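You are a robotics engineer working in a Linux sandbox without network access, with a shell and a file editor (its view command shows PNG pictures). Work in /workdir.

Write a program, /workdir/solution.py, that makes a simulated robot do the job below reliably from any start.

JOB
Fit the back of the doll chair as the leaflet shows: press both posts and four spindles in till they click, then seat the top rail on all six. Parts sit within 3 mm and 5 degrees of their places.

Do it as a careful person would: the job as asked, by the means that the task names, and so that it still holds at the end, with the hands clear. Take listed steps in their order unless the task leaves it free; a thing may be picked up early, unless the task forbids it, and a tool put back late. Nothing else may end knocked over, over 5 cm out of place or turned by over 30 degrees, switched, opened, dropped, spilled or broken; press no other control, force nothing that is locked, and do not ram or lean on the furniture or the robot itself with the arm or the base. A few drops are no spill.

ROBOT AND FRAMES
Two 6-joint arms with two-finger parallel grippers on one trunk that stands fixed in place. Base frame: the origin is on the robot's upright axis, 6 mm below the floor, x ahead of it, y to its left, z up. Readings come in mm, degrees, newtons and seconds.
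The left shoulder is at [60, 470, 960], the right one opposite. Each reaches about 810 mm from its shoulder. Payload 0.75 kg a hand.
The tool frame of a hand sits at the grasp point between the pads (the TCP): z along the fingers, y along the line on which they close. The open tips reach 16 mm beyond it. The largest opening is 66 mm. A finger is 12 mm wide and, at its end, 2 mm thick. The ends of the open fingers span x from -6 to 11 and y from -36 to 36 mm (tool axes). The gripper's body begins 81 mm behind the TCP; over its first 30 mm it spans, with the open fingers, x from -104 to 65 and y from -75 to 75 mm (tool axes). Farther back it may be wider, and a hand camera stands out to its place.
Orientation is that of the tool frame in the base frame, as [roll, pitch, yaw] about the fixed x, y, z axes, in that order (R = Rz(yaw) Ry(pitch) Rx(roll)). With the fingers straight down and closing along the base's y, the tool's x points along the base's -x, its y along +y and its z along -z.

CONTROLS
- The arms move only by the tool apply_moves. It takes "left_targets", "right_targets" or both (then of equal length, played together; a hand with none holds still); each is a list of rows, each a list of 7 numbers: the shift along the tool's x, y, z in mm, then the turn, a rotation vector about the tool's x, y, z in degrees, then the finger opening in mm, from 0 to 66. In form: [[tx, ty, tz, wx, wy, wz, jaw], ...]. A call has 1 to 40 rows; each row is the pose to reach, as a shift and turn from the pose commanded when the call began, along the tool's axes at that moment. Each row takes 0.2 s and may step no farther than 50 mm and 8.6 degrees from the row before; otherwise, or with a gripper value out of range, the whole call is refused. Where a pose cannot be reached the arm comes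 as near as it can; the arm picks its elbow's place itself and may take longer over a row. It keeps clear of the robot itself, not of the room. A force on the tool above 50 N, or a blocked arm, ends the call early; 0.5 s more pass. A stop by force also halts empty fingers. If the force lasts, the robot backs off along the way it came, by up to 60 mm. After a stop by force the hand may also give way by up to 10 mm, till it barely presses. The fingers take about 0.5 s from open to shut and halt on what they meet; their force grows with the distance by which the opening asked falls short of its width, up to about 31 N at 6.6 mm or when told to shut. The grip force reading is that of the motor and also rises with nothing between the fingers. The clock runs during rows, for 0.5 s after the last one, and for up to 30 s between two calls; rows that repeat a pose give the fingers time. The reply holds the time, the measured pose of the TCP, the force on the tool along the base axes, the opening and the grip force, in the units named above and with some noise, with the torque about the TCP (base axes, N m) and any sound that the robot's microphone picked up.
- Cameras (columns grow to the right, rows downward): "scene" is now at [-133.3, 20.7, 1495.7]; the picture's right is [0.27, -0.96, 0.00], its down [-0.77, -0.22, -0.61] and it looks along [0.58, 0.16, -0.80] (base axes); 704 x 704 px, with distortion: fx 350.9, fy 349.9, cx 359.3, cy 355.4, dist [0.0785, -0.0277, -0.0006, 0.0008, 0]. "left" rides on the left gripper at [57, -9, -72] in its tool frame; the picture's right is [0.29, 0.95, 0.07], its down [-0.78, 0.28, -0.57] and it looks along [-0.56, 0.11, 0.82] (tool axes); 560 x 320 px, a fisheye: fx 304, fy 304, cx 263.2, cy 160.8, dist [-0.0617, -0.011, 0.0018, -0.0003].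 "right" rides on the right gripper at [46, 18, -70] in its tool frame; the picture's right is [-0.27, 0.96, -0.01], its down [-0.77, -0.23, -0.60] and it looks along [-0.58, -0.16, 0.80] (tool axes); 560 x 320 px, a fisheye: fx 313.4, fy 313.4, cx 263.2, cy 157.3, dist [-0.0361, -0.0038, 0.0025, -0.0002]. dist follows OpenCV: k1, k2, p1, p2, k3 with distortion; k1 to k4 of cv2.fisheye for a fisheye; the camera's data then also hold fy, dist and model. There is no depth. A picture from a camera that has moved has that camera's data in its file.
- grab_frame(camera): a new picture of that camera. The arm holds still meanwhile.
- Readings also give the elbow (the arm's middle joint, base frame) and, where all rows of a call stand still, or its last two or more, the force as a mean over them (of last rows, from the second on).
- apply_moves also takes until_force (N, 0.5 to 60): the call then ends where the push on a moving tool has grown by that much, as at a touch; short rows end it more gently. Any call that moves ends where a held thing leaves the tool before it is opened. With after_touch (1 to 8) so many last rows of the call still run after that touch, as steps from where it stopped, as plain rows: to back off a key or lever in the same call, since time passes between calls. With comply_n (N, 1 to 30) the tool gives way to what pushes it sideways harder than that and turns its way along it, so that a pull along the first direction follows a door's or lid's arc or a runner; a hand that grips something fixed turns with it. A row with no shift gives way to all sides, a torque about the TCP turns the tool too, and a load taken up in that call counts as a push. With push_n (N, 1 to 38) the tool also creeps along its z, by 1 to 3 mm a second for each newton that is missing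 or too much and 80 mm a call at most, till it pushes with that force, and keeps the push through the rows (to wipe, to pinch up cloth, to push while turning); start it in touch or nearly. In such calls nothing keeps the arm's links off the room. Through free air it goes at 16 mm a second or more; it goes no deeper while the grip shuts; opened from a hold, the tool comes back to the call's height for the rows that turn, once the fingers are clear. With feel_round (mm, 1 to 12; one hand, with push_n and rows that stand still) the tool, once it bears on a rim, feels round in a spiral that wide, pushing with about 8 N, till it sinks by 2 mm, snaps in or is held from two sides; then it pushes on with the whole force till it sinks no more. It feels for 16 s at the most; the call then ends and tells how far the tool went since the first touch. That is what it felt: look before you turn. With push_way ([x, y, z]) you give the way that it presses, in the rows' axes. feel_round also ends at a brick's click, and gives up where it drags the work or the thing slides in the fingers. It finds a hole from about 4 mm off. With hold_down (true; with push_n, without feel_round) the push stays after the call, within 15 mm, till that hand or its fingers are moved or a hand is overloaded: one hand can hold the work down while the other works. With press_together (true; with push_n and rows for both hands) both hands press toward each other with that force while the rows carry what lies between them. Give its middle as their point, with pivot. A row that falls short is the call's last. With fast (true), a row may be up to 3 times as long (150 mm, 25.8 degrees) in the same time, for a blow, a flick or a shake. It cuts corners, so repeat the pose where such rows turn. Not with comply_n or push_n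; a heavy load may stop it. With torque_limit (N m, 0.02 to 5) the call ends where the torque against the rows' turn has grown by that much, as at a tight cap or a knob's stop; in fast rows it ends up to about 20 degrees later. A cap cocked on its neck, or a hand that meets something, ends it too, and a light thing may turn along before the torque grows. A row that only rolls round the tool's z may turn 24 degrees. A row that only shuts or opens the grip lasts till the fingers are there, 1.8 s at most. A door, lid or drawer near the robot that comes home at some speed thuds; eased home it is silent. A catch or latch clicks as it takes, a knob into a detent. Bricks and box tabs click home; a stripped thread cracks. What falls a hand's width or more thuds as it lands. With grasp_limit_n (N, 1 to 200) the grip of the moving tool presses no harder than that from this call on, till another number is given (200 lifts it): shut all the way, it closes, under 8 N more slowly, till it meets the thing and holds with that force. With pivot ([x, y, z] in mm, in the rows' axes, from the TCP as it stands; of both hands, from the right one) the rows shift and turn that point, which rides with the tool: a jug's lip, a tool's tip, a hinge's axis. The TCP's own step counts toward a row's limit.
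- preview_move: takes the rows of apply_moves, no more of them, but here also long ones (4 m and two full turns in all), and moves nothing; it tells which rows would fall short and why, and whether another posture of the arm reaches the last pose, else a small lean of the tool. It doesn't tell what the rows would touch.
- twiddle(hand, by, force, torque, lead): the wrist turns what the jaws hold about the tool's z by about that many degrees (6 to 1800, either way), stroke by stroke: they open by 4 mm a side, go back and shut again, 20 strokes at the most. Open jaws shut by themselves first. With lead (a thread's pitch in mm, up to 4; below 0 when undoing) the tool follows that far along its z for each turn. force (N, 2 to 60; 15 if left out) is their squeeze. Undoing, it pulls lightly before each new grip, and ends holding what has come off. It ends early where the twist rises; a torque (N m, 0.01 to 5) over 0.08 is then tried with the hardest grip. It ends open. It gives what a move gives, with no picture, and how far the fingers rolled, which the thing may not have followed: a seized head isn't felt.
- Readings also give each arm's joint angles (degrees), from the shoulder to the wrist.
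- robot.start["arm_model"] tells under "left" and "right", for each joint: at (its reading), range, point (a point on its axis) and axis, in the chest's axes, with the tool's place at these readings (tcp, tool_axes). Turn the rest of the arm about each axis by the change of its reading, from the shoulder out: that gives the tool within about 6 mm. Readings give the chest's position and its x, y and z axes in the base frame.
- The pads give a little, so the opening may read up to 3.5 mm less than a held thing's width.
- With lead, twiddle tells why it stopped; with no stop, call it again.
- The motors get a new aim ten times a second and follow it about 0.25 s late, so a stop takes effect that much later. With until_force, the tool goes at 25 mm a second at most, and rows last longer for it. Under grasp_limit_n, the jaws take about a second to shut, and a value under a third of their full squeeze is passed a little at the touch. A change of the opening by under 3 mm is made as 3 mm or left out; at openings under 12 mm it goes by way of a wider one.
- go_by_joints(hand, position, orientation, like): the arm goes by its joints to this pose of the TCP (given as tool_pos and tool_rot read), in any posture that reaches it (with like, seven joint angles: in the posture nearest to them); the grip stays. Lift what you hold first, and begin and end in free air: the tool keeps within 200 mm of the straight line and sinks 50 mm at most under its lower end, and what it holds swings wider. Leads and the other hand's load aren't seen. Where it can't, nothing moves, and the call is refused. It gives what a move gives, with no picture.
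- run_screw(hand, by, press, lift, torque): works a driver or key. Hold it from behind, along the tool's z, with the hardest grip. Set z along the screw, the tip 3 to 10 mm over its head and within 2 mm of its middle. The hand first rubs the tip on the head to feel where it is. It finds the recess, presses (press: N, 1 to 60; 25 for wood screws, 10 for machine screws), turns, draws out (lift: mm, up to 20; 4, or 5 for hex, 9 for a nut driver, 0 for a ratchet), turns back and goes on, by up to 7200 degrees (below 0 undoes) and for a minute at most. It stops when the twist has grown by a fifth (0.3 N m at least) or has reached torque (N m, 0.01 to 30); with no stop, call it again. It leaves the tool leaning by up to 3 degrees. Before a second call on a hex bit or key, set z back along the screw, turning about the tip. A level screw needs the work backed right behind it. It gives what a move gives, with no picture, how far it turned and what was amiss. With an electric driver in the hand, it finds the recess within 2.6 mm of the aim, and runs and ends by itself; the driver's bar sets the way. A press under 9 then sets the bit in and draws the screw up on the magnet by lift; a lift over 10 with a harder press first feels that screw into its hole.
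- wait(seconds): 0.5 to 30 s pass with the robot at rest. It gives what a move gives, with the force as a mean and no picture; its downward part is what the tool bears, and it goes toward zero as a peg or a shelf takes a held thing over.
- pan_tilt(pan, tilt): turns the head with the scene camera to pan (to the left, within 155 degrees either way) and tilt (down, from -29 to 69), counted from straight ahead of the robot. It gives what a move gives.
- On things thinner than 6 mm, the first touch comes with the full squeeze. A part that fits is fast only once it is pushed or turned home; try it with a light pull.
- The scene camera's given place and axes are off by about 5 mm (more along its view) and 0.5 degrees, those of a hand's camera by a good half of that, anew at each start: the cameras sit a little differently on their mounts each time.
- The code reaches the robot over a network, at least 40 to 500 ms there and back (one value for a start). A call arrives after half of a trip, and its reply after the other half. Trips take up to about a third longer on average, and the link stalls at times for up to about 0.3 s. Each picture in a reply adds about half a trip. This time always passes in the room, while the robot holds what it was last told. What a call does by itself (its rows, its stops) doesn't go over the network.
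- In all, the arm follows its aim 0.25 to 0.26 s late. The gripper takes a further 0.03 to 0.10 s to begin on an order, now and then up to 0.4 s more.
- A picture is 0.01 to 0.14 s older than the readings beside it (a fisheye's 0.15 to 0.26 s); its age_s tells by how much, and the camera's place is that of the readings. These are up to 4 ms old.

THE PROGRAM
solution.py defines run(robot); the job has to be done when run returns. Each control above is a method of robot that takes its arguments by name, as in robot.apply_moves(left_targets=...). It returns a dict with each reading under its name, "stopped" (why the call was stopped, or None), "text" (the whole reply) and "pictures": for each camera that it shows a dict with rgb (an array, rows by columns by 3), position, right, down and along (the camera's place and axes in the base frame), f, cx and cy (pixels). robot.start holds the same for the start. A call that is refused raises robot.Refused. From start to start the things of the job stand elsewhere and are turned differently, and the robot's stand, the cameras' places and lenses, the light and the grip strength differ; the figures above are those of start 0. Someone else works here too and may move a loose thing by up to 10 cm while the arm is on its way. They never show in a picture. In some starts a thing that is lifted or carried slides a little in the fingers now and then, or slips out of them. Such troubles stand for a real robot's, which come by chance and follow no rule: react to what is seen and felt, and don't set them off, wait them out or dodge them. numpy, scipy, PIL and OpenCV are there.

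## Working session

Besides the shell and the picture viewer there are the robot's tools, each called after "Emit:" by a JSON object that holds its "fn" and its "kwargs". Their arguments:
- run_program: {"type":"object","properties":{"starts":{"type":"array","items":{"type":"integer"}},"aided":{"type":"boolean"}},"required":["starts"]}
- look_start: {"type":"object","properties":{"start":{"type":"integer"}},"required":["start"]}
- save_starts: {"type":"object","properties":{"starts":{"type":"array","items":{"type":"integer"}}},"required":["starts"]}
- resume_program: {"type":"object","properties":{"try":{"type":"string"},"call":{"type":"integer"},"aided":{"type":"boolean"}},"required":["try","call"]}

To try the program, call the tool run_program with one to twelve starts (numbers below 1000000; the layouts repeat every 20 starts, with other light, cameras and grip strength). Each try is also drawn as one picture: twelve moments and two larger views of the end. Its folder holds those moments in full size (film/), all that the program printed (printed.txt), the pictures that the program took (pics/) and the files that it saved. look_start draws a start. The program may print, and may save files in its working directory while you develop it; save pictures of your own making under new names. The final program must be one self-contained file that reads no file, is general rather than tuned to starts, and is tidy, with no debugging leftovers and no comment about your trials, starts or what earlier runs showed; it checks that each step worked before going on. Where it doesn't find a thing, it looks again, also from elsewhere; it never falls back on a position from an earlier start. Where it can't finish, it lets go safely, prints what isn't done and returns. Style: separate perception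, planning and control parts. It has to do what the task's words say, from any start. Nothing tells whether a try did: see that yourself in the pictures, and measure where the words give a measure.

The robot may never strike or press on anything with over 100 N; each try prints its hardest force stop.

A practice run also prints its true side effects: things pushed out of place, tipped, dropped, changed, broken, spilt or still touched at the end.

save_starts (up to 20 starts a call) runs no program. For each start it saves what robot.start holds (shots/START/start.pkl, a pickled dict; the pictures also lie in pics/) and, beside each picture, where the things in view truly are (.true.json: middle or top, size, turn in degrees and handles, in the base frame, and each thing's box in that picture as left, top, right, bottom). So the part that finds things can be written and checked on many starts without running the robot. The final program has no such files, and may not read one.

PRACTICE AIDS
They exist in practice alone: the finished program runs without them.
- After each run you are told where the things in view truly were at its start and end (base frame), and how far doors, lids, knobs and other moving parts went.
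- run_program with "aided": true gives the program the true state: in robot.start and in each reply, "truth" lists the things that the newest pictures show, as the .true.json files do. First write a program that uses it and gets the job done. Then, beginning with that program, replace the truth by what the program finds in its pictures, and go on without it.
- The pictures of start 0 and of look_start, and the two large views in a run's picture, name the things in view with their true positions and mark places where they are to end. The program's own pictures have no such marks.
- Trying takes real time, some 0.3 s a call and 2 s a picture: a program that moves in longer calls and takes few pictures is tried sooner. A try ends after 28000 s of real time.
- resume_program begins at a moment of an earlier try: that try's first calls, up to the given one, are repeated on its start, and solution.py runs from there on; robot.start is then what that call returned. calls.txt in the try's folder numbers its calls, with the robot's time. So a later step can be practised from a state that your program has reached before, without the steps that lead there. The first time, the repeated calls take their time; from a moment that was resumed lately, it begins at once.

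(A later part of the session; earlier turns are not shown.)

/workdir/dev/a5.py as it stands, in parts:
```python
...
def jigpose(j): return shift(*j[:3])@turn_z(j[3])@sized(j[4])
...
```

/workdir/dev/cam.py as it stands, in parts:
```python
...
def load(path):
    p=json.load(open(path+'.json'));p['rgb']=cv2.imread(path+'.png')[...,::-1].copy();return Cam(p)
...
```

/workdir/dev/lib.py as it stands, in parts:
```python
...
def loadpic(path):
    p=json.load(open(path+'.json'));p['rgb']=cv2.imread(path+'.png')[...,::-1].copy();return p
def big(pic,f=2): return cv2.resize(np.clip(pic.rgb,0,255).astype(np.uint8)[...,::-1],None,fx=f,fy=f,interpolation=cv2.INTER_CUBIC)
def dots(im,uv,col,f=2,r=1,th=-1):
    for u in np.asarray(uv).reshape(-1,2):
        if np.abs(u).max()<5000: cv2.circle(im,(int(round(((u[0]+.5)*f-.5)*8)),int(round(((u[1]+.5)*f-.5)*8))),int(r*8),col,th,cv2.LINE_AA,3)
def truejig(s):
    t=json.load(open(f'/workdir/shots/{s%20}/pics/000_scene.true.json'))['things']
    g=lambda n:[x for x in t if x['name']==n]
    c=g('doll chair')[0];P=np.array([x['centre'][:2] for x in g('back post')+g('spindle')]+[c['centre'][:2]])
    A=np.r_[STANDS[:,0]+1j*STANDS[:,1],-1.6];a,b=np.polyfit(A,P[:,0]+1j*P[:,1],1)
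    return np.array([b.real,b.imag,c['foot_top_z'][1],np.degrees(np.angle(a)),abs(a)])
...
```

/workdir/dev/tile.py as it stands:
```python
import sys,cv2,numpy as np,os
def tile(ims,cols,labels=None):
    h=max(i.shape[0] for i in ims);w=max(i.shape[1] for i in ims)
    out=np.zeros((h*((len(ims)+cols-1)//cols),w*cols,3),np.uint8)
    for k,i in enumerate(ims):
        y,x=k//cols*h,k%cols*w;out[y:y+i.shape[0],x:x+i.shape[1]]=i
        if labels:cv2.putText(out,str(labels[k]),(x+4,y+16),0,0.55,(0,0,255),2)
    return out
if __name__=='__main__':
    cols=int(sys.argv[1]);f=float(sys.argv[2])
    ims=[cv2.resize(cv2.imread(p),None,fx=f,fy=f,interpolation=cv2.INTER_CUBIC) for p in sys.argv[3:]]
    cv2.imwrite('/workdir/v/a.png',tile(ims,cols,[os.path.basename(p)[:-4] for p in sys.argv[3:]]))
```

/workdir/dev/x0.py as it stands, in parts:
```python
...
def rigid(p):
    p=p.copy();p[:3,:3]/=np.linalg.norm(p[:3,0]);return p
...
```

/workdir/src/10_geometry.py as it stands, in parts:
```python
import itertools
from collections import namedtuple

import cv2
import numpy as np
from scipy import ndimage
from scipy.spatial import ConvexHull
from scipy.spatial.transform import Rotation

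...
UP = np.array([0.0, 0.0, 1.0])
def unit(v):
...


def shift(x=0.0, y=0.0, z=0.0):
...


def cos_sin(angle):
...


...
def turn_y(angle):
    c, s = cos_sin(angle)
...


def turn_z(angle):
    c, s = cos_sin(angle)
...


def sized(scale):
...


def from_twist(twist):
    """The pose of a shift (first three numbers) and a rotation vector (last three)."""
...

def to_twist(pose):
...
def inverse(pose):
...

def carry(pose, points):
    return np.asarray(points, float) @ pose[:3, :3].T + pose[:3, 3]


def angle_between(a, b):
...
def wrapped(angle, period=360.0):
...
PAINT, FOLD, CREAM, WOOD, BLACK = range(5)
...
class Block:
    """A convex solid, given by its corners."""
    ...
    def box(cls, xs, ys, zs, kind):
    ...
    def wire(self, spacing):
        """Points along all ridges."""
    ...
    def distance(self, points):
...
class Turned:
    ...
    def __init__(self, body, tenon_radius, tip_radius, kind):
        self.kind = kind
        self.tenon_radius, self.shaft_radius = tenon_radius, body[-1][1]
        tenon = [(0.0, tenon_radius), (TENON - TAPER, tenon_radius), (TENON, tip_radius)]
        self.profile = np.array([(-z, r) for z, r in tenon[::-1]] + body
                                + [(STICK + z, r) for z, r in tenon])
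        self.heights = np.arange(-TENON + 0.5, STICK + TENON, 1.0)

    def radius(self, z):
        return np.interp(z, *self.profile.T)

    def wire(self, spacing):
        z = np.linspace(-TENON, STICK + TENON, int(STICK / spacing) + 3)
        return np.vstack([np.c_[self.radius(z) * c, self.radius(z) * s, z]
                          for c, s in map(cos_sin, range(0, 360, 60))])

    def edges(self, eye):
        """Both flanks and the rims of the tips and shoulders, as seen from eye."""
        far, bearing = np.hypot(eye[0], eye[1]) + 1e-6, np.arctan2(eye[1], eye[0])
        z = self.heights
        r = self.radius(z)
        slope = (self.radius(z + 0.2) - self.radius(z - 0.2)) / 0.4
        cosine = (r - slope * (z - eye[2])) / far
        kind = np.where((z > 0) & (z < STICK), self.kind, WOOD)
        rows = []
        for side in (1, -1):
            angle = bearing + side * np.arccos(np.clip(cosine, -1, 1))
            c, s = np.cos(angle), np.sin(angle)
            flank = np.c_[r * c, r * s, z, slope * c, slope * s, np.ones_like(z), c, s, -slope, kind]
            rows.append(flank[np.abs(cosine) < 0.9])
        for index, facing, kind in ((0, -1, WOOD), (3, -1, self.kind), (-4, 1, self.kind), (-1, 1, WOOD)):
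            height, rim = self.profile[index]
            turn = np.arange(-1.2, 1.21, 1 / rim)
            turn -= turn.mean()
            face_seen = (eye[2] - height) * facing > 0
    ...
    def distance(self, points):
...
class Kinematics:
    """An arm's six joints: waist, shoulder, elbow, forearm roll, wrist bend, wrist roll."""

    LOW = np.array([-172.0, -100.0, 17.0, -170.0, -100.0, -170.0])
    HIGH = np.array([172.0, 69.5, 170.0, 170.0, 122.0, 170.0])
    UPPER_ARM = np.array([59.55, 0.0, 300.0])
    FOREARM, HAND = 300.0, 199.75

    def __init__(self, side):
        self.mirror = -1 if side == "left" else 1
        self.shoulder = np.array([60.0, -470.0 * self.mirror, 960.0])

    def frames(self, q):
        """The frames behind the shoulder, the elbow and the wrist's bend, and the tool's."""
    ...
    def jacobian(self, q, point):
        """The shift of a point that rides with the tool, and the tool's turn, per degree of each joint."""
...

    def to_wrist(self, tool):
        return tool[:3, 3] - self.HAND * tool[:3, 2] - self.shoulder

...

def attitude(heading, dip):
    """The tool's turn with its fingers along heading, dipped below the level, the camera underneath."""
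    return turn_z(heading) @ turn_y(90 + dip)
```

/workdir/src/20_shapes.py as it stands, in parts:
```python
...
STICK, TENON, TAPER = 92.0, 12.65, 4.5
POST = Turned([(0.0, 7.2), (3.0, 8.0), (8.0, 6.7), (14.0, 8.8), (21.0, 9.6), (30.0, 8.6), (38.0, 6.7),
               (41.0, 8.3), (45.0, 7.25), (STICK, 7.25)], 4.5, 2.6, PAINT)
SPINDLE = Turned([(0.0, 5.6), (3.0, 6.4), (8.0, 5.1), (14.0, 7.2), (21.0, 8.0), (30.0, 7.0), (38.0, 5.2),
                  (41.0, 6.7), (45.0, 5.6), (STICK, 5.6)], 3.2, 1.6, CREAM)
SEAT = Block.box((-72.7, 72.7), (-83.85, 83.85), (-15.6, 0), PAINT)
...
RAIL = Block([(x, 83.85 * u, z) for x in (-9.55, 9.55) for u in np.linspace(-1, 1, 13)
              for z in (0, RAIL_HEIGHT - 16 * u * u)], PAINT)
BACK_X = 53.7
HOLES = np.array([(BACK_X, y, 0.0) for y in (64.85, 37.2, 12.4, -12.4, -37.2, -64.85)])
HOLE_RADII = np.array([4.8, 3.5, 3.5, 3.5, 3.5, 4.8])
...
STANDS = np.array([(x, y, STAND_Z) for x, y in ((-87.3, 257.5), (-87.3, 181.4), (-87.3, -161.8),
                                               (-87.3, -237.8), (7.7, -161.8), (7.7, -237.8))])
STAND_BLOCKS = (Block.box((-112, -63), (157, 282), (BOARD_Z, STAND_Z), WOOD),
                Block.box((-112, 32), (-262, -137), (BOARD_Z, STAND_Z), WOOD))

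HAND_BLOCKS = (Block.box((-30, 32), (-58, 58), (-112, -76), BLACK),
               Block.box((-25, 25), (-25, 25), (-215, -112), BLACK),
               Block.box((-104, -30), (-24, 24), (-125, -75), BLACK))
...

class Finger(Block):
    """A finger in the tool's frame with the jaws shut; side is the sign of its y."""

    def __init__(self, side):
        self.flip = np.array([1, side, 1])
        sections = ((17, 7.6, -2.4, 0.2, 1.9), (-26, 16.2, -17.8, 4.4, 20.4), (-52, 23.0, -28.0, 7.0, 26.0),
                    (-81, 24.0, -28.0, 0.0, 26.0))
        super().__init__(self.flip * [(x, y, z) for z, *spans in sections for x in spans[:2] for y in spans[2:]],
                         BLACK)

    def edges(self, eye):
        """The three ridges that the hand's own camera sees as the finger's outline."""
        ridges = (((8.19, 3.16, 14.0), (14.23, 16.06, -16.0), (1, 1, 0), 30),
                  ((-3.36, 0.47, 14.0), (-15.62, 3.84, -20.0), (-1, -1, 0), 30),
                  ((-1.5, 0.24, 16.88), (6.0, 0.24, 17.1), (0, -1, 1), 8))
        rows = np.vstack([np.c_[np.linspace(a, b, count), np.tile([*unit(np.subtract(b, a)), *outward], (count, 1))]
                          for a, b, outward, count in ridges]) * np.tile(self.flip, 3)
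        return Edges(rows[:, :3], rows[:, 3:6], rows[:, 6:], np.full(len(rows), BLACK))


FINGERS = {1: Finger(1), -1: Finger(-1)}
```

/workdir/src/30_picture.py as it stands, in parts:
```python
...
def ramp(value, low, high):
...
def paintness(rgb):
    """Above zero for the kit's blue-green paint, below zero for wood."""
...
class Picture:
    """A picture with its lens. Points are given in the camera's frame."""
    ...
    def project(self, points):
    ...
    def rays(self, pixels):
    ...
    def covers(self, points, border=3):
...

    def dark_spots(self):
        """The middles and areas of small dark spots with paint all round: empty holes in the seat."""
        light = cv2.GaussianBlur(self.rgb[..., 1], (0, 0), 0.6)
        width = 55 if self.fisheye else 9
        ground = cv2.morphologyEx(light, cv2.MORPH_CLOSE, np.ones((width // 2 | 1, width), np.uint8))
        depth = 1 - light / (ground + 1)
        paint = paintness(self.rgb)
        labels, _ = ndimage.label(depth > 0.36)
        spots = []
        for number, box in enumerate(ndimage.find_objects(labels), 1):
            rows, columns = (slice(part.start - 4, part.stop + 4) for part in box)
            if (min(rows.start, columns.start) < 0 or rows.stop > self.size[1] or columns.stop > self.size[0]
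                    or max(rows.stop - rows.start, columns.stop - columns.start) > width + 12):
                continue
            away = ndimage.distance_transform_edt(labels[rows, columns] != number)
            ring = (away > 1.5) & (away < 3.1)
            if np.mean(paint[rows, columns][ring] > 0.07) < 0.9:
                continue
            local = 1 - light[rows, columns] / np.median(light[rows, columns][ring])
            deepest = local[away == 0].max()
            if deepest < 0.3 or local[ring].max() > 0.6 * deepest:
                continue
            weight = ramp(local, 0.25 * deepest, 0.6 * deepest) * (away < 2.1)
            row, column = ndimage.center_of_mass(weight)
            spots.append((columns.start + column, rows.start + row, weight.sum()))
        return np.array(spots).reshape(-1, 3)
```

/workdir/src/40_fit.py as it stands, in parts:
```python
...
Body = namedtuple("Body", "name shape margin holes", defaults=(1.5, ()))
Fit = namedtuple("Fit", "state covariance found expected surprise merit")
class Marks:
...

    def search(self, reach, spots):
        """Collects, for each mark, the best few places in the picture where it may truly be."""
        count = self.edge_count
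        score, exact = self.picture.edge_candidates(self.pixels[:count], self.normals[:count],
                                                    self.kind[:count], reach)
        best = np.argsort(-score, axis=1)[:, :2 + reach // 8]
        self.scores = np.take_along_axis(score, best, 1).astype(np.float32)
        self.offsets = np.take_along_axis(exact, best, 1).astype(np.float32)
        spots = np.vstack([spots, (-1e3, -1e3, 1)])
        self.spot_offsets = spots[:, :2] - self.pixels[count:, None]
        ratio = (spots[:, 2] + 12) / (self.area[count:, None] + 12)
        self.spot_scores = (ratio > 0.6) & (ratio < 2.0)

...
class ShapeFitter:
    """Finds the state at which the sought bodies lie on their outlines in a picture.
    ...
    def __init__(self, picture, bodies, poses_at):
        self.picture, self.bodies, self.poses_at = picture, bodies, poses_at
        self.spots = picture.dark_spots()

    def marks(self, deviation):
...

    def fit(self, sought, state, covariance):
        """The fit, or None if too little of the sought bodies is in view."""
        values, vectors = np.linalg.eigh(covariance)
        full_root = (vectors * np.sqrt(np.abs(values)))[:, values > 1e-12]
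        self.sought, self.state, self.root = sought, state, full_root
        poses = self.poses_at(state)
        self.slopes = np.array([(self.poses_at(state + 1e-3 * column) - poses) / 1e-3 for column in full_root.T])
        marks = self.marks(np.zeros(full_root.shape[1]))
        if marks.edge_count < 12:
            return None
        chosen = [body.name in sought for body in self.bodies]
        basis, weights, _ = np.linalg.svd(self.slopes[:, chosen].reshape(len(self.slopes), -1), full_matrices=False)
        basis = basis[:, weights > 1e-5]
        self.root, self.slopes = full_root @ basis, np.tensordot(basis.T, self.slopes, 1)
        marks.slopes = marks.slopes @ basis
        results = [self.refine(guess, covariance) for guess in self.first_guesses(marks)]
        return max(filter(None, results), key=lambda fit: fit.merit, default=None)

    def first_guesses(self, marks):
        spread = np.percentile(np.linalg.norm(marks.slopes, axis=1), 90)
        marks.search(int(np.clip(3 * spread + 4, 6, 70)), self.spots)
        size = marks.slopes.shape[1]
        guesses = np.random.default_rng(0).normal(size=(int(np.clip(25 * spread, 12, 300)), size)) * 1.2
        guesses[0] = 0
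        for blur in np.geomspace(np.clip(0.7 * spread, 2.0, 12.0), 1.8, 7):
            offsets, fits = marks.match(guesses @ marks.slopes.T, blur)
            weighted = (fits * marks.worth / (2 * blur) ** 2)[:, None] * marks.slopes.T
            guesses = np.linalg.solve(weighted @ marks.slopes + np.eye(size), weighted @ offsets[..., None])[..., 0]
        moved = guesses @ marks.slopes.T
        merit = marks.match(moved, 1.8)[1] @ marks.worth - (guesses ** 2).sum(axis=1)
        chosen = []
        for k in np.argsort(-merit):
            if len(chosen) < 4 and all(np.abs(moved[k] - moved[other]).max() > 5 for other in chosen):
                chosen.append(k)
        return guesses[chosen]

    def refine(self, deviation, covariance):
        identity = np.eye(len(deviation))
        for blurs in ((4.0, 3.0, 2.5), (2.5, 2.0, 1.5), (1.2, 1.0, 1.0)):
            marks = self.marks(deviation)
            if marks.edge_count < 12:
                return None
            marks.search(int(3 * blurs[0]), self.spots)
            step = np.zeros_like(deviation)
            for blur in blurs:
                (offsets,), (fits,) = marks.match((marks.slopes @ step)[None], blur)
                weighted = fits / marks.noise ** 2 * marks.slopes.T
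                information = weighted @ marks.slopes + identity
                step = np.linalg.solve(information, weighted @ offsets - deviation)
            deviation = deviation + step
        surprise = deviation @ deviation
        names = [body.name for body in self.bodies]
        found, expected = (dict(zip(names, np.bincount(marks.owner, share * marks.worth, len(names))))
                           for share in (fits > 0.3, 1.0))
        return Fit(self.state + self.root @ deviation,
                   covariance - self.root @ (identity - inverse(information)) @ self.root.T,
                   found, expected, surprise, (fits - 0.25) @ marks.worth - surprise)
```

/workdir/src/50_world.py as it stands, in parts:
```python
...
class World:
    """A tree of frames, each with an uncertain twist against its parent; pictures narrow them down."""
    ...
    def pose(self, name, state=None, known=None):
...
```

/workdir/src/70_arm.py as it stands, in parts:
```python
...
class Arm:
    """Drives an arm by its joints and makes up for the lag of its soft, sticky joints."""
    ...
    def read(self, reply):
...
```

```bash
cd /workdir; P=runs/006_start0/printed.txt; awk '/#22 /,/#42 /' $P | grep -v SV | cut -c1-150; echo ...; awk '/#204 /,/#213 /' $P | cut -c1-330; grep -A6 "^#9[0-4] look\|^#13[6-9] look\|^#179 look\|^#18[01] look" $P | grep -E "TIP|line" | cut -c1-120
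```

```text
  #22 r 51.4 F [ -9.5 -10.9  -2. ] gap 66.0 0.1 lag [-0.2   0.52  0.22 -0.66  0.79  0.53]  
   go err [1.31 1.05 2.87] q [ 42.14  26.86  74.38  42.18  34.32 -53.68]
  #23 r 54.9 F [-10.5 -12.2   2.3] gap 66.0 0.0 lag [-0.17  0.52  0.47 -0.37  0.74  0.14]  
   go err [-0.1  -0.75  1.83] q [ 52.89  43.72  64.57  29.35  19.63 -34.98]
#24 look right [(55, 57, 3.6), (207, 207, 4.1), None] 0.4
  #25 l 60.1 F [-9.8  7.   1.8] gap 14.7 31.3 lag [0.14 0.31 0.62 0.3  0.35 0.12]  
   line err [1.4  0.09 2.3 ] [-0.41 -0.18  0.26] q [ 37.99   9.27 111.21 -53.76  23.76  72.06]
#26 look left [(48, 48, 0.1), None, (88, 96, 0.2)] 0.14
#27 look right [(55, 57, 0.1), (210, 210, 0.2), (64, 74, 11.1)] 0.17
   TIP [ 3.95 -2.02  8.6 ] lean [-1.99  1.13] doubt 0.69
   in hand: z at tcp 65.81 offset [-0.57  0.11  0.59] dip 43.72 side 0.3
  #28 l 62.9 F [-10.5   7.4  -1.7] gap 14.7 30.8 lag [ 0.29  0.2   0.91 -0.86 -0.14  0.7 ]  
  #29 l 64.2 F [-10.    8.1  -1.1] gap 14.7 31.3 lag [ 0.19  0.27  0.89 -0.77 -0.23  0.56]  
  #30 l 65.5 F [-8.5  8.  -2. ] gap 14.7 31.0 lag [ 0.04  0.56  0.62 -0.38  0.08  0.62]  
  #31 l 66.7 F [ 3.6 -4.2  2.6] gap 14.7 30.6 lag [-0.08  0.94 -0.36  0.33  0.5   0.09]  
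  #32 l 68.0 F [ 4.1 -5.   1.6] gap 14.7 30.9 lag [-0.15  1.06 -0.27  0.7   0.13 -0.73]  
  #33 l 69.3 F [ 0.9  1.4 -1.4] gap 14.7 31.5 lag [-0.14  1.06  0.22  0.38 -0.28 -0.3 ]  
  #34 l 70.6 F [0.7 0.6 3.6] gap 14.7 30.7 lag [-0.05  0.17 -0.24  0.84  0.29 -0.52]  
  #35 l 71.9 F [-5.1  4.7  1.8] gap 14.7 31.3 lag [ 0.09  0.2   0.22  0.85  0.26 -0.59]  
  #36 l 73.2 F [-7.9  5.   1. ] gap 14.7 30.9 lag [ 0.09  0.27  0.37  1.25  0.11 -1.18]  
  #37 l 74.5 F [-7.6  7.1 -2.2] gap 14.7 30.6 lag [-0.17  0.74  0.47  1.09 -0.2  -1.02]  
#38 look right [(55, 57, 0.0), (188, 189, 2.2), (69, 75, 1.3)] 0.16
   TIP [-0.15 -0.29  1.66] lean [-0.05  0.13] doubt 0.7
  #39 l 77.5 F [ 0.2 -2.5 12.7] gap 14.7 31.0 lag [-0.13 -0.75 -0.43 -0.74  0.02 -0.02]  
   line err [ 2.23 -1.   11.04] [-0.35 -1.54 -0.5 ] q [ 37.68  10.34 110.99 -52.74  23.1   70.83]
   TIP [ 3.83 -2.53 -0.09] lean [-1.4   0.73] doubt 0.71
#40 look right [(55, 57, 0.0), (193, 194, 0.6), (71, 76, 2.1)] 0.17
   TIP [ 1.09 -1.47  0.09] lean [ 0.59 -0.18] doubt 0.99
   est s1 [497.56 211.89 931.9 ] tilt 0.6 true ('back post', [498.0, 212.0, 932.0], 1, [873.0, 991.0])
  #41 l 79.5 F [11.  -8.8  2.2] gap 14.7 30.8 lag [ 0.11  1.32 -0.54  0.32  0.15 -0.47]  
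   PR 3 [-0.33 -0.95 13.04] [ 0.22 -0.23 -0.09]
  #42 l 80.8 F [ 2.9 -5.  14.6] gap 14.7 30.6 lag [ 0.32 -0.8  -0.51 -1.01  0.19  0.58]  
...
#204 look left [(51, 54, 0.0), (55, 65, 0.4), (91, 94, 2.0)] 0.18
   est s4 [506.85 -17.74 830.44] tilt 1.3 true ('spindle', [508.0, -19.0, 829.0], 0, [771.0, 888.0])
   in hand: z at tcp 72.23 offset [ 0.86 -0.27 -0.84] dip 45.77 side -0.52
  #205 l 399.2 F [-1.3  0.6 -7.5] gap 12.0 30.7 lag [ 0.16  3.11  0.71 -0.76 -0.01  0.79]  
   line err [ -2.29   4.51 -21.2 ] [2.08 1.33 0.05] q [47.58 43.74 69.86 -2.41 24.77  5.91]
#206 look left [(52, 54, 0.0), (53, 63, 0.4), (79, 88, 3.6)] 0.18
   est s4 [505.47 -14.33 834.13] tilt 1.2 true ('spindle', [506.0, -15.0, 833.0], 4, [774.0, 893.0])
   in hand: z at tcp 72.28 offset [ 0.61  0.17 -0.5 ] dip 50.19 side 1.08
  #207 l 402.4 F [ 6.9 -7.6  4.2] gap 12.0 30.6 lag [ 0.33 11.62  6.   -0.9  -8.47  1.04] stopped in row 9 (left hand): the arm was blocked; the commanded pose is now the measured one ['stops so far: 1', 'stopped in row 9 (left hand): the arm was blocked; the commanded pose is now the measured one']
   line err [  -2.31    2.23 -138.65] [ 6.15  5.05 -0.19] q [47.73 43.11 66.35 -1.63 36.84  4.58]
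  #208 l 407.1 F [  9.7 -11.1   0.1] gap 11.7 31.1 lag [ 0.06  0.97  0.4   0.28 -0.81  0.06]  ['stops so far: 1']
   go err [ -2.05   2.03 -14.31] q [ 45.57   6.37 103.49 -31.07  41.29  52.63]
#209 look left [(49, 50, 0.0), None, None] 0.21
  #210 r 413.4 F [-9.5 -8.8  0. ] gap 66.0 0.1 lag [-0.14  0.94 -0.06 -0.34  0.72  0.46]  ['stops so far: 1']
   go err [ 0.07  3.65 -3.99] q [ 43.46  28.06  73.75  39.11  34.17 -53.45]
  #211 r 417.0 F [-6.7 -7.9  3.7] gap 66.0 0.1 lag [-0.3   1.01  0.09  1.15  0.89 -1.2 ]  ['stops so far: 1']
   go err [-0.32  0.01  0.67] q [ 50.57  39.85  72.27  39.24  18.44 -49.82]
#212 look right [(55, 57, 0.0), None, None] 0.2
  #213 l 422.1 F [-19.3  13.5   4.2] gap 11.7 31.4 lag [ 0.09 -1.44  0.76  0.5   0.27  0.08]  ['stops so far: 1']
   TIP [-0.4  -0.18  2.69] lean [ 0.01 -0.35] doubt 0.45
   line err [ 0.25 -0.88 -0.15] [ 0.15 -0.08 -0.27] q [ 45.59  28.8   82.51 -36.35  33.52  55.2 ]
   TIP [  0.18  -0.76 -11.22] lean [-0.12 -0.12] doubt 0.45
   TIP [ -0.33  -0.63 -11.02] lean [ 0.26 -0.24] doubt 0.9
   TIP [-0.45 -0.29  2.47] lean [-0.02  0.17] doubt 0.34
   line err [-0.45  0.29  0.01] [-0.2 -0.3  0. ] q [ 44.26  26.45  84.73 -30.83  38.73  53.58]
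   TIP [ -0.05   0.05 -11.09] lean [-0.24  0.26] doubt 0.34
   TIP [ -0.51  -0.36 -11.29] lean [-0.21  0.58] doubt 0.87
   TIP [-0.15  0.54  1.06] lean [ 0.23 -0.44] doubt 0.35
   line err [-0.18 -0.36  0.47] [-0.16 -0.02  0.11] q [ 44.56  21.02  97.78 -55.61  29.25  76.66]
   TIP [ -0.29  -0.52 -10.61] lean [0.02 0.16] doubt 0.35
   TIP [ -0.98  -0.77 -10.95] lean [0.29 0.33] doubt 0.91
```

```bash
cd /workdir/runs/006_start0; ls o0[34]* o20* o21[0-2]*; python /workdir/dev/tile.py 2 0.55 o04[01]_right.jpg o20[5-9]_left.jpg o21[0-2]_right.jpg
```

```text
o038_right.jpg
o040_right.jpg
o202_left.jpg
o204_left.jpg
o206_left.jpg
o209_left.jpg
o212_right.jpg
```

View /workdir/v/a.png

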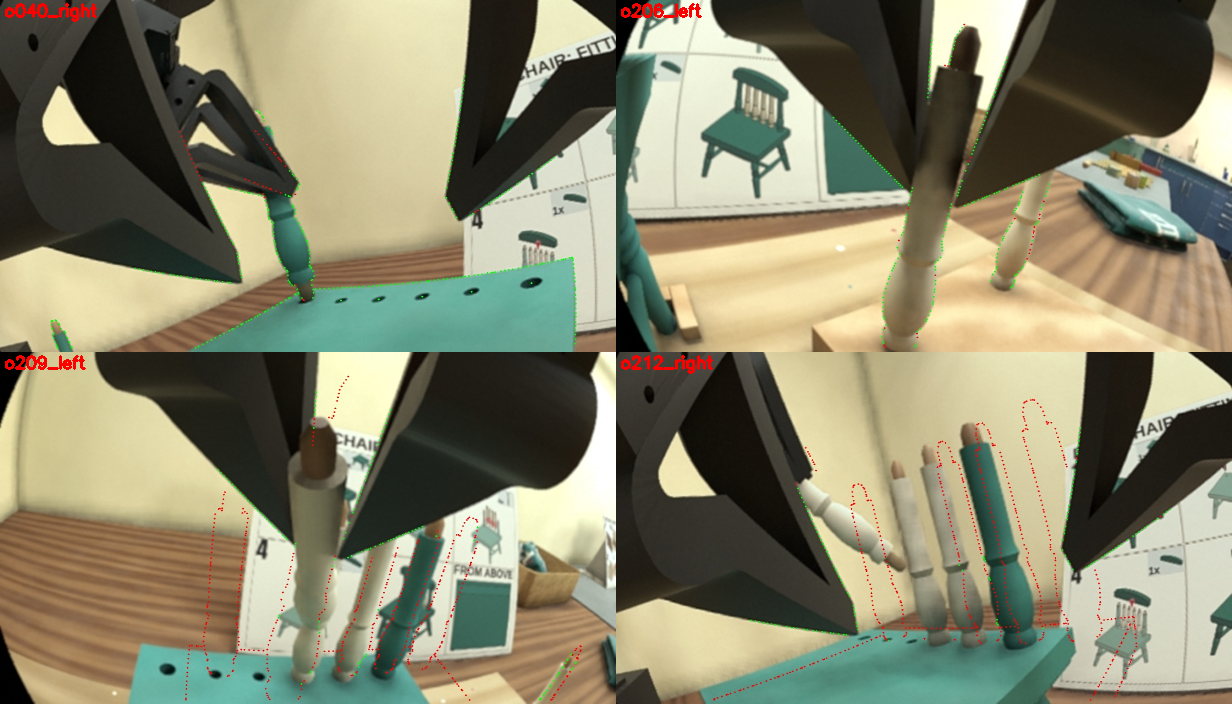

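```bash
cd /workdir; python - <<'E'
s=open('src/20_shapes.py').read()
a=s.index('HAND_BLOCKS');b=s.index('class Finger')
s=s[:a]+'''HAND_BLOCKS = (Block.box((-38, 38), (-75, 75), (-112, -79), BLACK),
               Block.box((-32, 32), (-32, 32), (-215, -112), BLACK),
               Block.box((-106, -30), (-25, 25), (-130, -78), BLACK))
HAND_CAMERA = Block.box((-21, 21), (-21, 21), (-25, -1), BLACK)
FOREARM = Block.box((-28, 28), (-45, 45), (-20, 315), BLACK)


'''+s[b:]
open('src/20_shapes.py','w').write(s)
E
cd dev; cat > a12.py <<'E'
from lib import *
from a5 import jigpose
class FA:
    def __init__(s,h,d): s.side=h;s.kinematics=Kinematics(h);Arm.read(s,d)
def restore(e):
    w=World.__new__(World);w.arms={h:FA(h,e[4]) for h in('left','right')};w.state,w.covariance,w.slots,w.links,holes=pickle.loads(e[5]);return w
ims=[]
for run,ns in(('004_start0',(29,28)),('006_start0',(304,))):
  for e in pickle.load(open(f'/workdir/runs/{run}/log.pkl','rb')):
    if e[0]!='pic' or e[3] not in ns:continue
    w=restore(e);pic=Picture(e[2]['pictures'][e[1]]);f=1.2 if e[1]!='scene' else 1.5;im=big(pic,f);C=inverse(w.pose(e[1]+' camera'))
    for h in('left','right'):
        if h==e[1]:continue
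        for b,T in[(b,w.pose(h)) for b in HAND_BLOCKS]+[(HAND_CAMERA,w.pose(h+' camera')),(FOREARM,w.arms[h].kinematics.frames(w.arms[h].q)[1])]+[(FINGERS[s],w.pose(h)@shift(y=s*w.arms[h].gap/2)) for s in(1,-1)]:
            P=carry(C@T,b.wire(3));dots(im,pic.project(P[pic.covers(P)]),(0,0,255),f,.7)
    ims.append(im if e[1]!='scene' else im[140:524,0:672])
L=pickle.load(open(f'/workdir/runs/003_start0/log.pkl','rb'))
d=[e for e in L if e[0]=='move'][-4][3];e=[e for e in L if e[0]=='pic' and e[1]=='right'][-4];w.arms={h:FA(h,d) for h in('left','right')}
pic=Picture(e[2]['pictures']['right']);im=big(pic,1.2);C=inverse(w.pose('right camera'));h='left'
for b,T in[(b,w.pose(h)) for b in HAND_BLOCKS]+[(HAND_CAMERA,w.pose(h+' camera'))]:
    P=carry(C@T,b.wire(3));dots(im,pic.project(P[pic.covers(P)]),(0,0,255),1.2,.7)
ims.append(im)
cv2.imwrite('/workdir/v/a.png',tile(ims,2))
p=Picture(loadpic('/workdir/start0/pics/000_scene'));T=p.told_pose
for uv in((400,447),(600,497),(200,398)):
    r=p.rays([uv])[0]@T[:3,:3].T;print(T[:3,3]+r*(833-T[2,3])/r[2])
for s in range(20):
    J=inverse(jigpose(truejig(s)));t=json.load(open(f'/workdir/shots/{s}/pics/000_scene.true.json'))['things']
    print(s,[(x['name'][-12:],carry(J,x['centre']).round().astype(int).tolist(),x.get('size')) for x in t if 'centre' in x and x['name'] not in('spindle','back post','top rail','doll chair','chair work board')])
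E
python a12.py
```

```text
[154.76  18.58 833.  ]
[ 163.59 -336.45  833.  ]
[148.52 454.72 833.  ]
0 [('teal t-shirt', [-35, -671, -98], None), ('teal t-shirt', [-27, -672, -117], None)]
1 []
2 []
3 []
4 []
5 [('hair leaflet', [244, -283, 4], [407.0, 187.0, 257.0])]
6 [('teal t-shirt', [-31, -680, -98], None), ('teal t-shirt', [-24, -675, -118], None)]
7 [('teal t-shirt', [-75, -720, -97], None), ('teal t-shirt', [-66, -718, -117], None)]
8 []
9 [('teal t-shirt', [-2, -674, -98], None), ('teal t-shirt', [6, -671, -117], None)]
10 [('hair leaflet', [243, -141, 2], [411.0, 189.0, 260.0])]
11 []
12 []
13 [('teal t-shirt', [57, -733, -97], None), ('teal t-shirt', [54, -725, -117], None)]
14 [('hair leaflet', [262, -213, -5], [389.0, 179.0, 246.0])]
15 []
16 [('hair leaflet', [257, -240, -1], [398.0, 183.0, 251.0])]
17 []
18 [('hair leaflet', [264, -270, 4], [418.0, 192.0, 264.0])]
19 []
```

View /workdir/v/a.png

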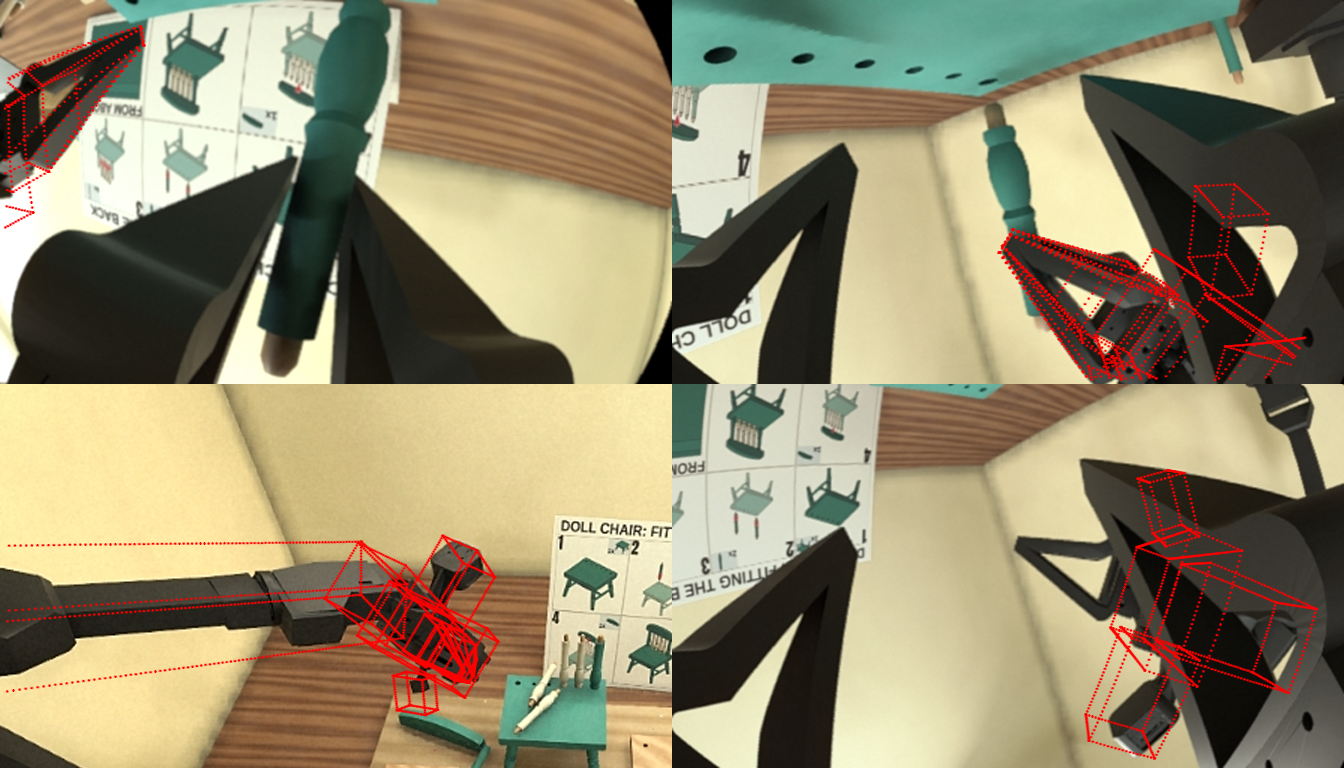

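```bash
cd /workdir/dev; cat > a13.py <<'E'
from lib import *
N=SPINDLE.wire(1.5)
for depth in(4,7,10):
  for dip in(30,45,60):
    row=[]
    for hd in(0,10,20,30,40,50):
        T=shift(z=56)@attitude(hd,dip)@shift(-2.5,0,-depth)
        row.append([min(FINGERS[s].distance(carry(inverse(T@shift(y=s*(12.3+4)/2)),N+[0,y,0])).min() for s in(1,-1)) for y in(-24.8,24.8)])
    print(depth,dip,np.array(row).T.round(1).tolist())
E
python a13.py; grep -n "in hand" ../runs/006_start0/printed.txt | head -12;  grep -B1 -A0 "look left \[([0-9, .]*), ([0-9, .]*), ([0-9, .]*)\]" ../runs/006_start0/printed.txt | grep -o "gap [0-9.]* " | uniq
```

```text
4 30 [[-0.2, -2.3, -4.6, -7.6, -7.6, -8.7], [-0.2, 1.5, 2.9, 3.5, 3.1, 3.1]]
4 45 [[-2.6, -4.8, -7.5, -10.4, -10.4, -10.7], [-2.6, -0.4, 1.2, 2.2, 3.2, 3.6]]
4 60 [[-6.8, -9.6, -10.7, -11.8, -12.1, -10.7], [-6.8, -4.1, -1.7, 0.5, 2.5, 3.9]]
7 30 [[1.0, -1.1, -3.4, -6.4, -7.1, -8.7], [1.0, 2.7, 4.1, 4.7, 4.3, 4.8]]
7 45 [[-1.4, -3.6, -6.5, -9.8, -9.7, -10.7], [-1.4, 0.7, 2.4, 3.4, 4.4, 4.8]]
7 60 [[-5.7, -8.4, -9.8, -11.6, -11.8, -10.7], [-5.7, -3.0, -0.6, 1.7, 3.6, 5.1]]
10 30 [[2.1, 0.1, -2.3, -5.2, -7.1, -8.6], [2.1, 3.8, 5.3, 5.9, 5.8, 6.0]]
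10 45 [[-0.2, -2.5, -5.4, -8.6, -8.6, -9.7], [-0.2, 1.9, 3.6, 4.6, 5.6, 6.0]]
10 60 [[-4.5, -7.2, -9.5, -11.1, -11.4, -10.7], [-4.5, -1.9, 0.6, 2.8, 4.8, 6.2]]
22:   in hand: z at tcp 65.87 offset [-0.51  0.05  0.53] dip 43.84 side 0.29
27:   in hand: z at tcp 65.24 offset [-0.8   0.16  0.88] dip 42.24 side 0.54
43:   in hand: z at tcp 65.81 offset [-0.57  0.11  0.59] dip 43.72 side 0.3
125:   in hand: z at tcp 64.54 offset [-1.09 -0.06  1.14] dip 43.9 side 0.55
130:   in hand: z at tcp 64.28 offset [-1.32  0.02  1.37] dip 43.82 side 0.49
146:   in hand: z at tcp 64.87 offset [-0.68 -0.19  0.66] dip 45.66 side 0.0
218:   in hand: z at tcp 59.8 offset [-2.55 -0.19  2.17] dip 49.58 side 0.3
223:   in hand: z at tcp 59.67 offset [-2.76 -0.09  2.3 ] dip 50.13 side 0.4
239:   in hand: z at tcp 60.46 offset [-2.66 -0.12  2.1 ] dip 51.65 side 0.32
299:   in hand: z at tcp 64.72 offset [-0.28 -0.19  0.35] dip 38.27 side 1.53
304:   in hand: z at tcp 63.98 offset [-0.04 -0.21  0.04] dip 38.48 side 1.36
320:   in hand: z at tcp 65.22 offset [-0.62 -0.12  0.71] dip 40.87 side 0.82
gap 14.7 
gap 12.3 
gap 11.7 
```

```bash
cd /workdir/dev; cat > a13.py <<'E'
from lib import *
N=SPINDLE.wire(1.5)
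for z in (72,80,85):
 for depth in(5,9):
  for dip in(20,30,45,60):
    row=[]
    for hd in(0,10,20,30,40,50,70):
        T=shift(z=z)@attitude(hd,dip)@shift(-2.5,0,-depth)
        row.append([min(FINGERS[s].distance(carry(inverse(T@shift(y=s*(12.3+3)/2)),N+[0,y,0])).min() for s in(1,-1)) for y in(-24.8,24.8)])
    print(z,depth,dip,np.array(row).T.round(1).tolist())
E
python a13.py
```

```text
72 5 20 [[1.9, -0.4, -2.8, -5.4, -7.6, -9.1, -6.0], [1.9, 3.3, 4.5, 4.9, 4.0, 3.7, 4.4]]
72 5 30 [[0.7, -1.6, -3.9, -6.7, -8.5, -9.2, -6.0], [0.7, 2.4, 3.6, 4.3, 3.9, 4.0, 4.4]]
72 5 45 [[-1.5, -3.1, -5.3, -8.0, -10.2, -10.3, -6.0], [-1.5, 0.2, 1.8, 2.9, 3.8, 4.2, 5.1]]
72 5 60 [[-3.3, -4.6, -6.5, -8.9, -10.3, -10.3, -5.1], [-3.3, -1.9, -1.2, 1.1, 3.0, 4.5, 7.1]]
72 9 20 [[3.5, 1.2, -1.3, -3.9, -7.5, -8.2, -6.0], [3.5, 4.9, 6.1, 6.5, 5.6, 6.2, 7.7]]
72 9 30 [[2.3, 0.0, -2.3, -5.1, -7.6, -8.7, -6.0], [2.3, 4.0, 5.2, 5.9, 5.4, 5.9, 7.1]]
72 9 45 [[0.1, -1.6, -3.7, -6.4, -9.4, -9.7, -6.0], [0.1, 1.8, 3.4, 4.5, 5.4, 5.8, 7.7]]
72 9 60 [[-1.8, -3.0, -4.9, -7.3, -10.0, -9.8, -4.2], [-1.8, -0.3, 0.4, 2.6, 4.6, 6.1, 8.9]]
80 5 20 [[2.2, 0.2, -2.3, -5.1, -7.6, -8.7, -6.0], [2.2, 3.7, 4.6, 4.9, 4.1, 3.9, 4.6]]
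80 5 30 [[1.6, -0.3, -2.7, -5.5, -8.1, -8.7, -6.0], [1.6, 2.9, 3.7, 4.3, 3.9, 3.7, 4.1]]
80 5 45 [[0.7, -0.9, -3.1, -5.8, -8.8, -9.7, -5.9], [0.7, 1.9, 2.5, 3.0, 4.0, 4.2, 5.3]]
80 5 60 [[-0.6, -1.9, -3.7, -6.1, -9.0, -9.7, -3.5], [-0.6, 0.0, 0.8, 1.2, 3.0, 4.5, 7.1]]
80 9 20 [[3.8, 1.8, -0.7, -3.5, -6.9, -7.3, -6.0], [3.8, 5.3, 6.2, 6.4, 5.7, 6.3, 7.5]]
80 9 30 [[3.1, 1.2, -1.1, -3.9, -7.0, -8.6, -6.0], [3.1, 4.5, 5.3, 5.9, 5.5, 6.0, 7.2]]
80 9 45 [[2.3, 0.6, -1.5, -4.2, -7.3, -8.7, -5.1], [2.3, 3.5, 4.1, 4.6, 5.6, 5.8, 7.5]]
80 9 60 [[1.0, -0.3, -2.1, -4.6, -7.5, -8.3, -3.5], [1.0, 1.6, 2.3, 2.7, 4.5, 6.1, 8.8]]
85 5 20 [[2.9, 0.9, -1.6, -4.4, -7.6, -8.7, -6.0], [2.9, 4.3, 5.2, 5.0, 4.0, 3.7, 4.4]]
85 5 30 [[2.5, 0.6, -1.7, -4.5, -7.6, -8.7, -6.0], [2.5, 3.9, 4.7, 4.4, 3.9, 4.1, 4.5]]
85 5 45 [[2.1, 0.5, -1.7, -4.4, -7.5, -8.7, -3.7], [2.1, 3.1, 3.6, 3.9, 3.8, 4.2, 5.1]]
85 5 60 [[1.1, -0.1, -2.0, -4.4, -7.3, -7.9, -2.2], [1.1, 1.7, 1.8, 2.9, 3.0, 4.5, 7.1]]
85 9 20 [[4.5, 2.5, 0.0, -2.8, -6.2, -7.2, -6.0], [4.5, 5.9, 6.8, 6.5, 5.6, 6.2, 7.7]]
85 9 30 [[4.1, 2.2, -0.1, -2.9, -6.0, -8.0, -6.0], [4.1, 5.5, 6.3, 6.0, 5.5, 5.9, 7.1]]
85 9 45 [[3.7, 2.0, -0.1, -2.8, -5.9, -8.3, -3.7], [3.7, 4.7, 5.2, 5.5, 5.4, 5.8, 7.8]]
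85 9 60 [[2.7, 1.4, -0.4, -2.9, -5.8, -7.2, -2.2], [2.7, 3.3, 3.4, 4.5, 4.6, 6.0, 8.9]]
```

```bash
cd /workdir; grep -A3 "look right" runs/006_start0/printed.txt | grep TIP | sed -n '5,20p' | cut -c1-80; python - <<'E'
s=open('src/10_geometry.py').read()
s=s.replace("""from collections import namedtuple
""","""from collections import namedtuple
from functools import lru_cache
""").replace("""from scipy import ndimage
""","""from scipy import ndimage
from scipy.sparse.csgraph import dijkstra
""")
s=s.replace('''def carry(pose, points):''','''def rigid(pose):
    """The pose without its change of size."""
    return pose @ sized(1 / np.linalg.norm(pose[:3, 0]))


def bearing(vector):
    return np.degrees(np.arctan2(vector[1], vector[0]))


def carry(pose, points):''')
s=s.replace("""        self.heights = np.arange(-TENON + 0.5, STICK + TENON, 1.0)
""","""        self.heights = np.arange(-TENON + 0.5, STICK + TENON, 1.0)
        self.planes = np.array([(*cos_sin(angle), 0, -tenon_radius) for angle in range(0, 360, 45)]
                               + [(0, 0, -1, -TENON), (0, 0, 1, -STICK - TENON)])
""")
s=s.replace("""        z = np.linspace(-TENON, STICK + TENON, int(STICK / spacing) + 3)
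        return np.vstack([np.c_[self.radius(z) * c, self.radius(z) * s, z]
                          for c, s in map(cos_sin, range(0, 360, 60))])
""","""        z = np.r_[-TENON, np.linspace(0.01, STICK - 0.01, int(STICK / spacing) + 2),
                  STICK + TENON - TAPER, STICK + TENON]
        return np.vstack([np.c_[self.radius(z) * c, self.radius(z) * s, z]
                          for c, s in map(cos_sin, range(0, 360, 45))])
""")
s=s.replace("far, bearing = np.hypot","far, toward = np.hypot").replace("angle = bearing + ","angle = toward + ")
a=s.index('    def to_wrist');b=s.index('def attitude')
s=s[:a]+'''    def joints(self, tool):
        """The joint angles for a tool pose, with the elbow up and the wrist bent forward, or None."""
        wrist = tool[:3, 3] - self.HAND * tool[:3, 2] - self.shoulder
        upper, fore = np.linalg.norm(self.UPPER_ARM), self.FOREARM
        cosine = (wrist @ wrist - upper ** 2 - fore ** 2) / (2 * upper * fore)
        if abs(cosine) > 1:
            return None
        bend, crank = np.arccos(cosine), np.arctan2(self.UPPER_ARM[0], self.UPPER_ARM[2])
        lean = (np.arctan2(np.hypot(*wrist[:2]), wrist[2])
                - np.arctan2(fore * np.sin(bend), upper + fore * cosine))
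        waist, (shoulder, elbow) = bearing(wrist), np.degrees([lean - crank, bend + crank])
        m = (turn_z(waist) @ turn_y(shoulder + elbow))[:3, :3].T @ tool[:3, :3]
        roll, flex, spin = bearing(m[:, 2]), angle_between(m[:, 2], UP), bearing((-m[2, 0], m[2, 1]))
        return np.array([self.mirror * waist, shoulder, elbow, self.mirror * roll, flex, self.mirror * spin])

    def allows(self, q):
        return bool(np.all(q >= self.LOW) and np.all(q <= self.HIGH))


'''+s[b:]
s=s.replace("[-172.0, -100.0, 17.0, -170.0, -100.0, -170.0]","[-150.0, -90.0, 22.0, -165.0, 5.0, -168.0]").replace("[172.0, 69.5, 170.0, 170.0, 122.0, 170.0]","[150.0, 68.5, 166.0, 165.0, 120.0, 168.0]")
open('src/10_geometry.py','w').write(s)

s=open('src/20_shapes.py').read()
s=s.replace("HAND_CAMERA = Block.box((-21, 21), (-21, 21), (-25, -1), BLACK)","HAND_CAMERA = Block.box((-13, 13), (-13, 13), (-28, -1), BLACK)")
s=s.replace('''
HAND_BLOCKS =''','''LEGS = Block([(a * x, b * y, z) for x, y, z in ((62, 72, -17), (85, 93, BOARD_Z))
              for a in (1, -1) for b in (1, -1)], PAINT)
TABLE_Z = BOARD_Z - 20
BOARD = Block.box((-164, 122), (-314, 314), (TABLE_Z - 50, BOARD_Z), WOOD)
TABLE = Block.box((-500, 500), (-900, 900), (TABLE_Z - 200, TABLE_Z), WOOD)
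LEAFLET_SPACE = Block([(x, y, z) for x, z in ((130, TABLE_Z), (215, 140), (400, 140), (400, TABLE_Z))
                       for y in (-560, 560)], CREAM)

ROBOT_BLOCKS = (Block.box((-300, 165), (-650, 650), (600, 838), BLACK),
                *(Block.box((-120, 135), (y - 80, y + 80), (800, 1000), BLACK) for y in (470, -470)))
HAND_BLOCKS =''')
open('src/20_shapes.py','w').write(s)

s=open('src/40_fit.py').read()
a=s.index('    def fit(self, sought');b=s.index('    def first_guesses')
s=s[:a]+'''    def prepare(self, sought, state, covariance):
        """Finds the few directions of the state that move the sought bodies, and gives their marks."""
        values, vectors = np.linalg.eigh(covariance)
        root = (vectors * np.sqrt(np.abs(values)))[:, values > 1e-12]
        poses = self.poses_at(state)
        slopes = np.array([(self.poses_at(state + 1e-3 * column) - poses) / 1e-3 for column in root.T])
        chosen = [body.name in sought for body in self.bodies]
        basis, weights, _ = np.linalg.svd(slopes[:, chosen].reshape(len(slopes), -1), full_matrices=False)
        basis = basis[:, weights > 1e-5]
        self.sought, self.state = sought, state
        self.root, self.slopes = root @ basis, np.tensordot(basis.T, slopes, 1)
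        return self.marks(np.zeros(basis.shape[1]))

    def narrowed(self, covariance, information):
        return covariance - self.root @ (np.eye(len(information)) - inverse(information)) @ self.root.T

    def foresee(self, sought, state, covariance):
        """The covariance that a good fit would leave."""
        marks = self.prepare(sought, state, covariance)
        information = (0.7 / marks.noise ** 2 * marks.slopes.T) @ marks.slopes
        return self.narrowed(covariance, information + np.eye(len(information)))

    def fit(self, sought, state, covariance):
        """The fit, or None if too little of the sought bodies is in view."""
        marks = self.prepare(sought, state, covariance)
        if marks.edge_count < 12:
            return None
        results = [self.refine(guess, covariance) for guess in self.first_guesses(marks)]
        return max(filter(None, results), key=lambda fit: fit.merit, default=None)

'''+s[b:]
s=s.replace("""        return Fit(self.state + self.root @ deviation,
                   covariance - self.root @ (identity - inverse(information)) @ self.root.T,
""","""        return Fit(self.state + self.root @ deviation, self.narrowed(covariance, information),
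""")
s=s.replace("""        self.spots = picture.dark_spots()
""","").replace(", self.spots)",")").replace("def search(self, reach, spots)","def search(self, reach)").replace("np.vstack([spots, (-1e3","np.vstack([self.picture.dark_spots, (-1e3")
open('src/40_fit.py','w').write(s.rstrip()+'\n\n\n')
s=open('src/30_picture.py').read()
s=s.replace("    def dark_spots","    @cached_property\n    def dark_spots")
open('src/30_picture.py','w').write(s)
s=open('src/10_geometry.py').read().replace("import lru_cache","import cached_property, lru_cache");open('src/10_geometry.py','w').write(s)
E
cat > src/50_world.py <<'E'
# ======================================================================================
# Perception, part 3: one Kalman filter over the kit, the cameras and the arms' errors
# ======================================================================================


class Part:
    """A loose part. hole: the one it stands in; leeway: how far it may have moved unseen."""

    def __init__(self, name, shape):
        self.name, self.shape = name, shape
        self.hole, self.leeway, self.fitted, self.standing = None, None, False, False


class World:
    """A tree of frames, each with an uncertain twist against its parent; pictures narrow them down."""

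    JOINT_OFFSETS = (0.8, 0.8, 1.0, 2.5, 1.8, 2.5)
    PLAY = np.array([0.6, 0.6, 0.6, 0.25, 0.25, 0.25])

    def __init__(self, arms, pictures):
        self.arms, self.parts = arms, []
        self.pictures = {camera: Picture(data) for camera, data in pictures.items()}
        self.state, self.covariance = np.zeros(0), np.zeros((0, 0))
        self.slots, self.links = {}, {}
        self.postures = {side: arm.q for side, arm in arms.items()}
        self.link("scene camera", None, self.pictures["scene"].told_pose, (4, 4, 9, 0.4, 0.4, 0.4))
        for side, arm in arms.items():
            self.link(side + " base", None, np.eye(4), (2.5, 2.5, 2.5, 0.3, 0.3, 0.3),
                      about=shift(*arm.kinematics.shoulder))
            self.renew(side + " joints", self.JOINT_OFFSETS)
            self.link(side, side + " joints", np.eye(4), self.PLAY)
            self.link(side + " camera", side, inverse(arm.tool) @ self.pictures[side].told_pose,
                      (1.6, 1.6, 4.0, 0.2, 0.2, 0.2))

    def renew(self, name, spread):
        """Forgets all that is known about a group of variables."""
        if name not in self.slots:
            self.slots[name] = len(self.state) + np.arange(len(spread))
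            self.state = np.pad(self.state, (0, len(spread)))
            self.covariance = np.pad(self.covariance, (0, len(spread)))
        self.loosen(name, spread, keep=0.0)

    def loosen(self, name, spread, keep=1.0):
        """Allows for a change of unknown direction in a group of variables."""
        factors, noise = np.ones_like(self.state), np.zeros_like(self.state)
        factors[self.slots[name]], noise[self.slots[name]] = keep, spread
        self.state = self.state * factors
        self.covariance = self.covariance * np.outer(factors, factors) + np.diag(noise ** 2)

    def link(self, name, parent, rest, spread, about=None):
        """Puts a frame at rest in its parent; spread holds along and about the axes of about."""
        about = rest if about is None else about
        self.links = {**self.links, name: (parent, about, inverse(about) @ rest)}
        self.renew(name, spread)

    def place(self, part, parent, rest, spread, leeway, about=None):
        self.link(part.name, parent, rest, spread, about)
        part.leeway, part.hole, part.standing = leeway, None, False
        if part not in self.parts:
            self.parts = self.parts + [part]

    def move_arm(self, side, q):
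        """The play of an arm is known the less, the farther it goes from where it was seen."""
        keep = np.exp(-np.linalg.norm(q - self.postures[side]) / 80)
        self.loosen(side, self.PLAY * np.sqrt(1 - keep ** 2), keep)
        self.postures = {**self.postures, side: q}

    def held_by(self, side):
        return next((part for part in self.parts if self.links[part.name][0] == side), None)

    def pose(self, name, state=None, known=None):
        state = self.state if state is None else state
        known = {None: np.eye(4)} if known is None else known
        if name not in known:
            values = state[self.slots[name]]
            if name in self.links:
                parent, before, after = self.links[name]
                twist = from_twist(values[:6]) @ sized(1 + values[6]) if len(values) > 6 else from_twist(values)
                known[name] = self.pose(parent, state, known) @ before @ twist @ after
            else:
                side = name.split()[0]
                known[name] = (self.pose(side + " base", state, known)
                               @ self.arms[side].kinematics.tool(self.postures[side] + values))
        return known[name]

    def relative(self, name, other, state=None):
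        return inverse(self.pose(other, state)) @ self.pose(name, state)

    def slopes(self, name, other, points):
        """How points of one frame move along x and y of another with each variable."""
        here = carry(self.relative(name, other), points)
        moved = [carry(self.relative(name, other, self.state + 1e-4 * step), points)
                 for step in np.eye(len(self.state))]
        return ((np.array(moved) - here) / 1e-4)[..., :2].transpose(1, 2, 0)

    def doubt(self, slopes, covariance=None):
        """The largest standard deviation of the points with these slopes."""
        covariance = self.covariance if covariance is None else covariance
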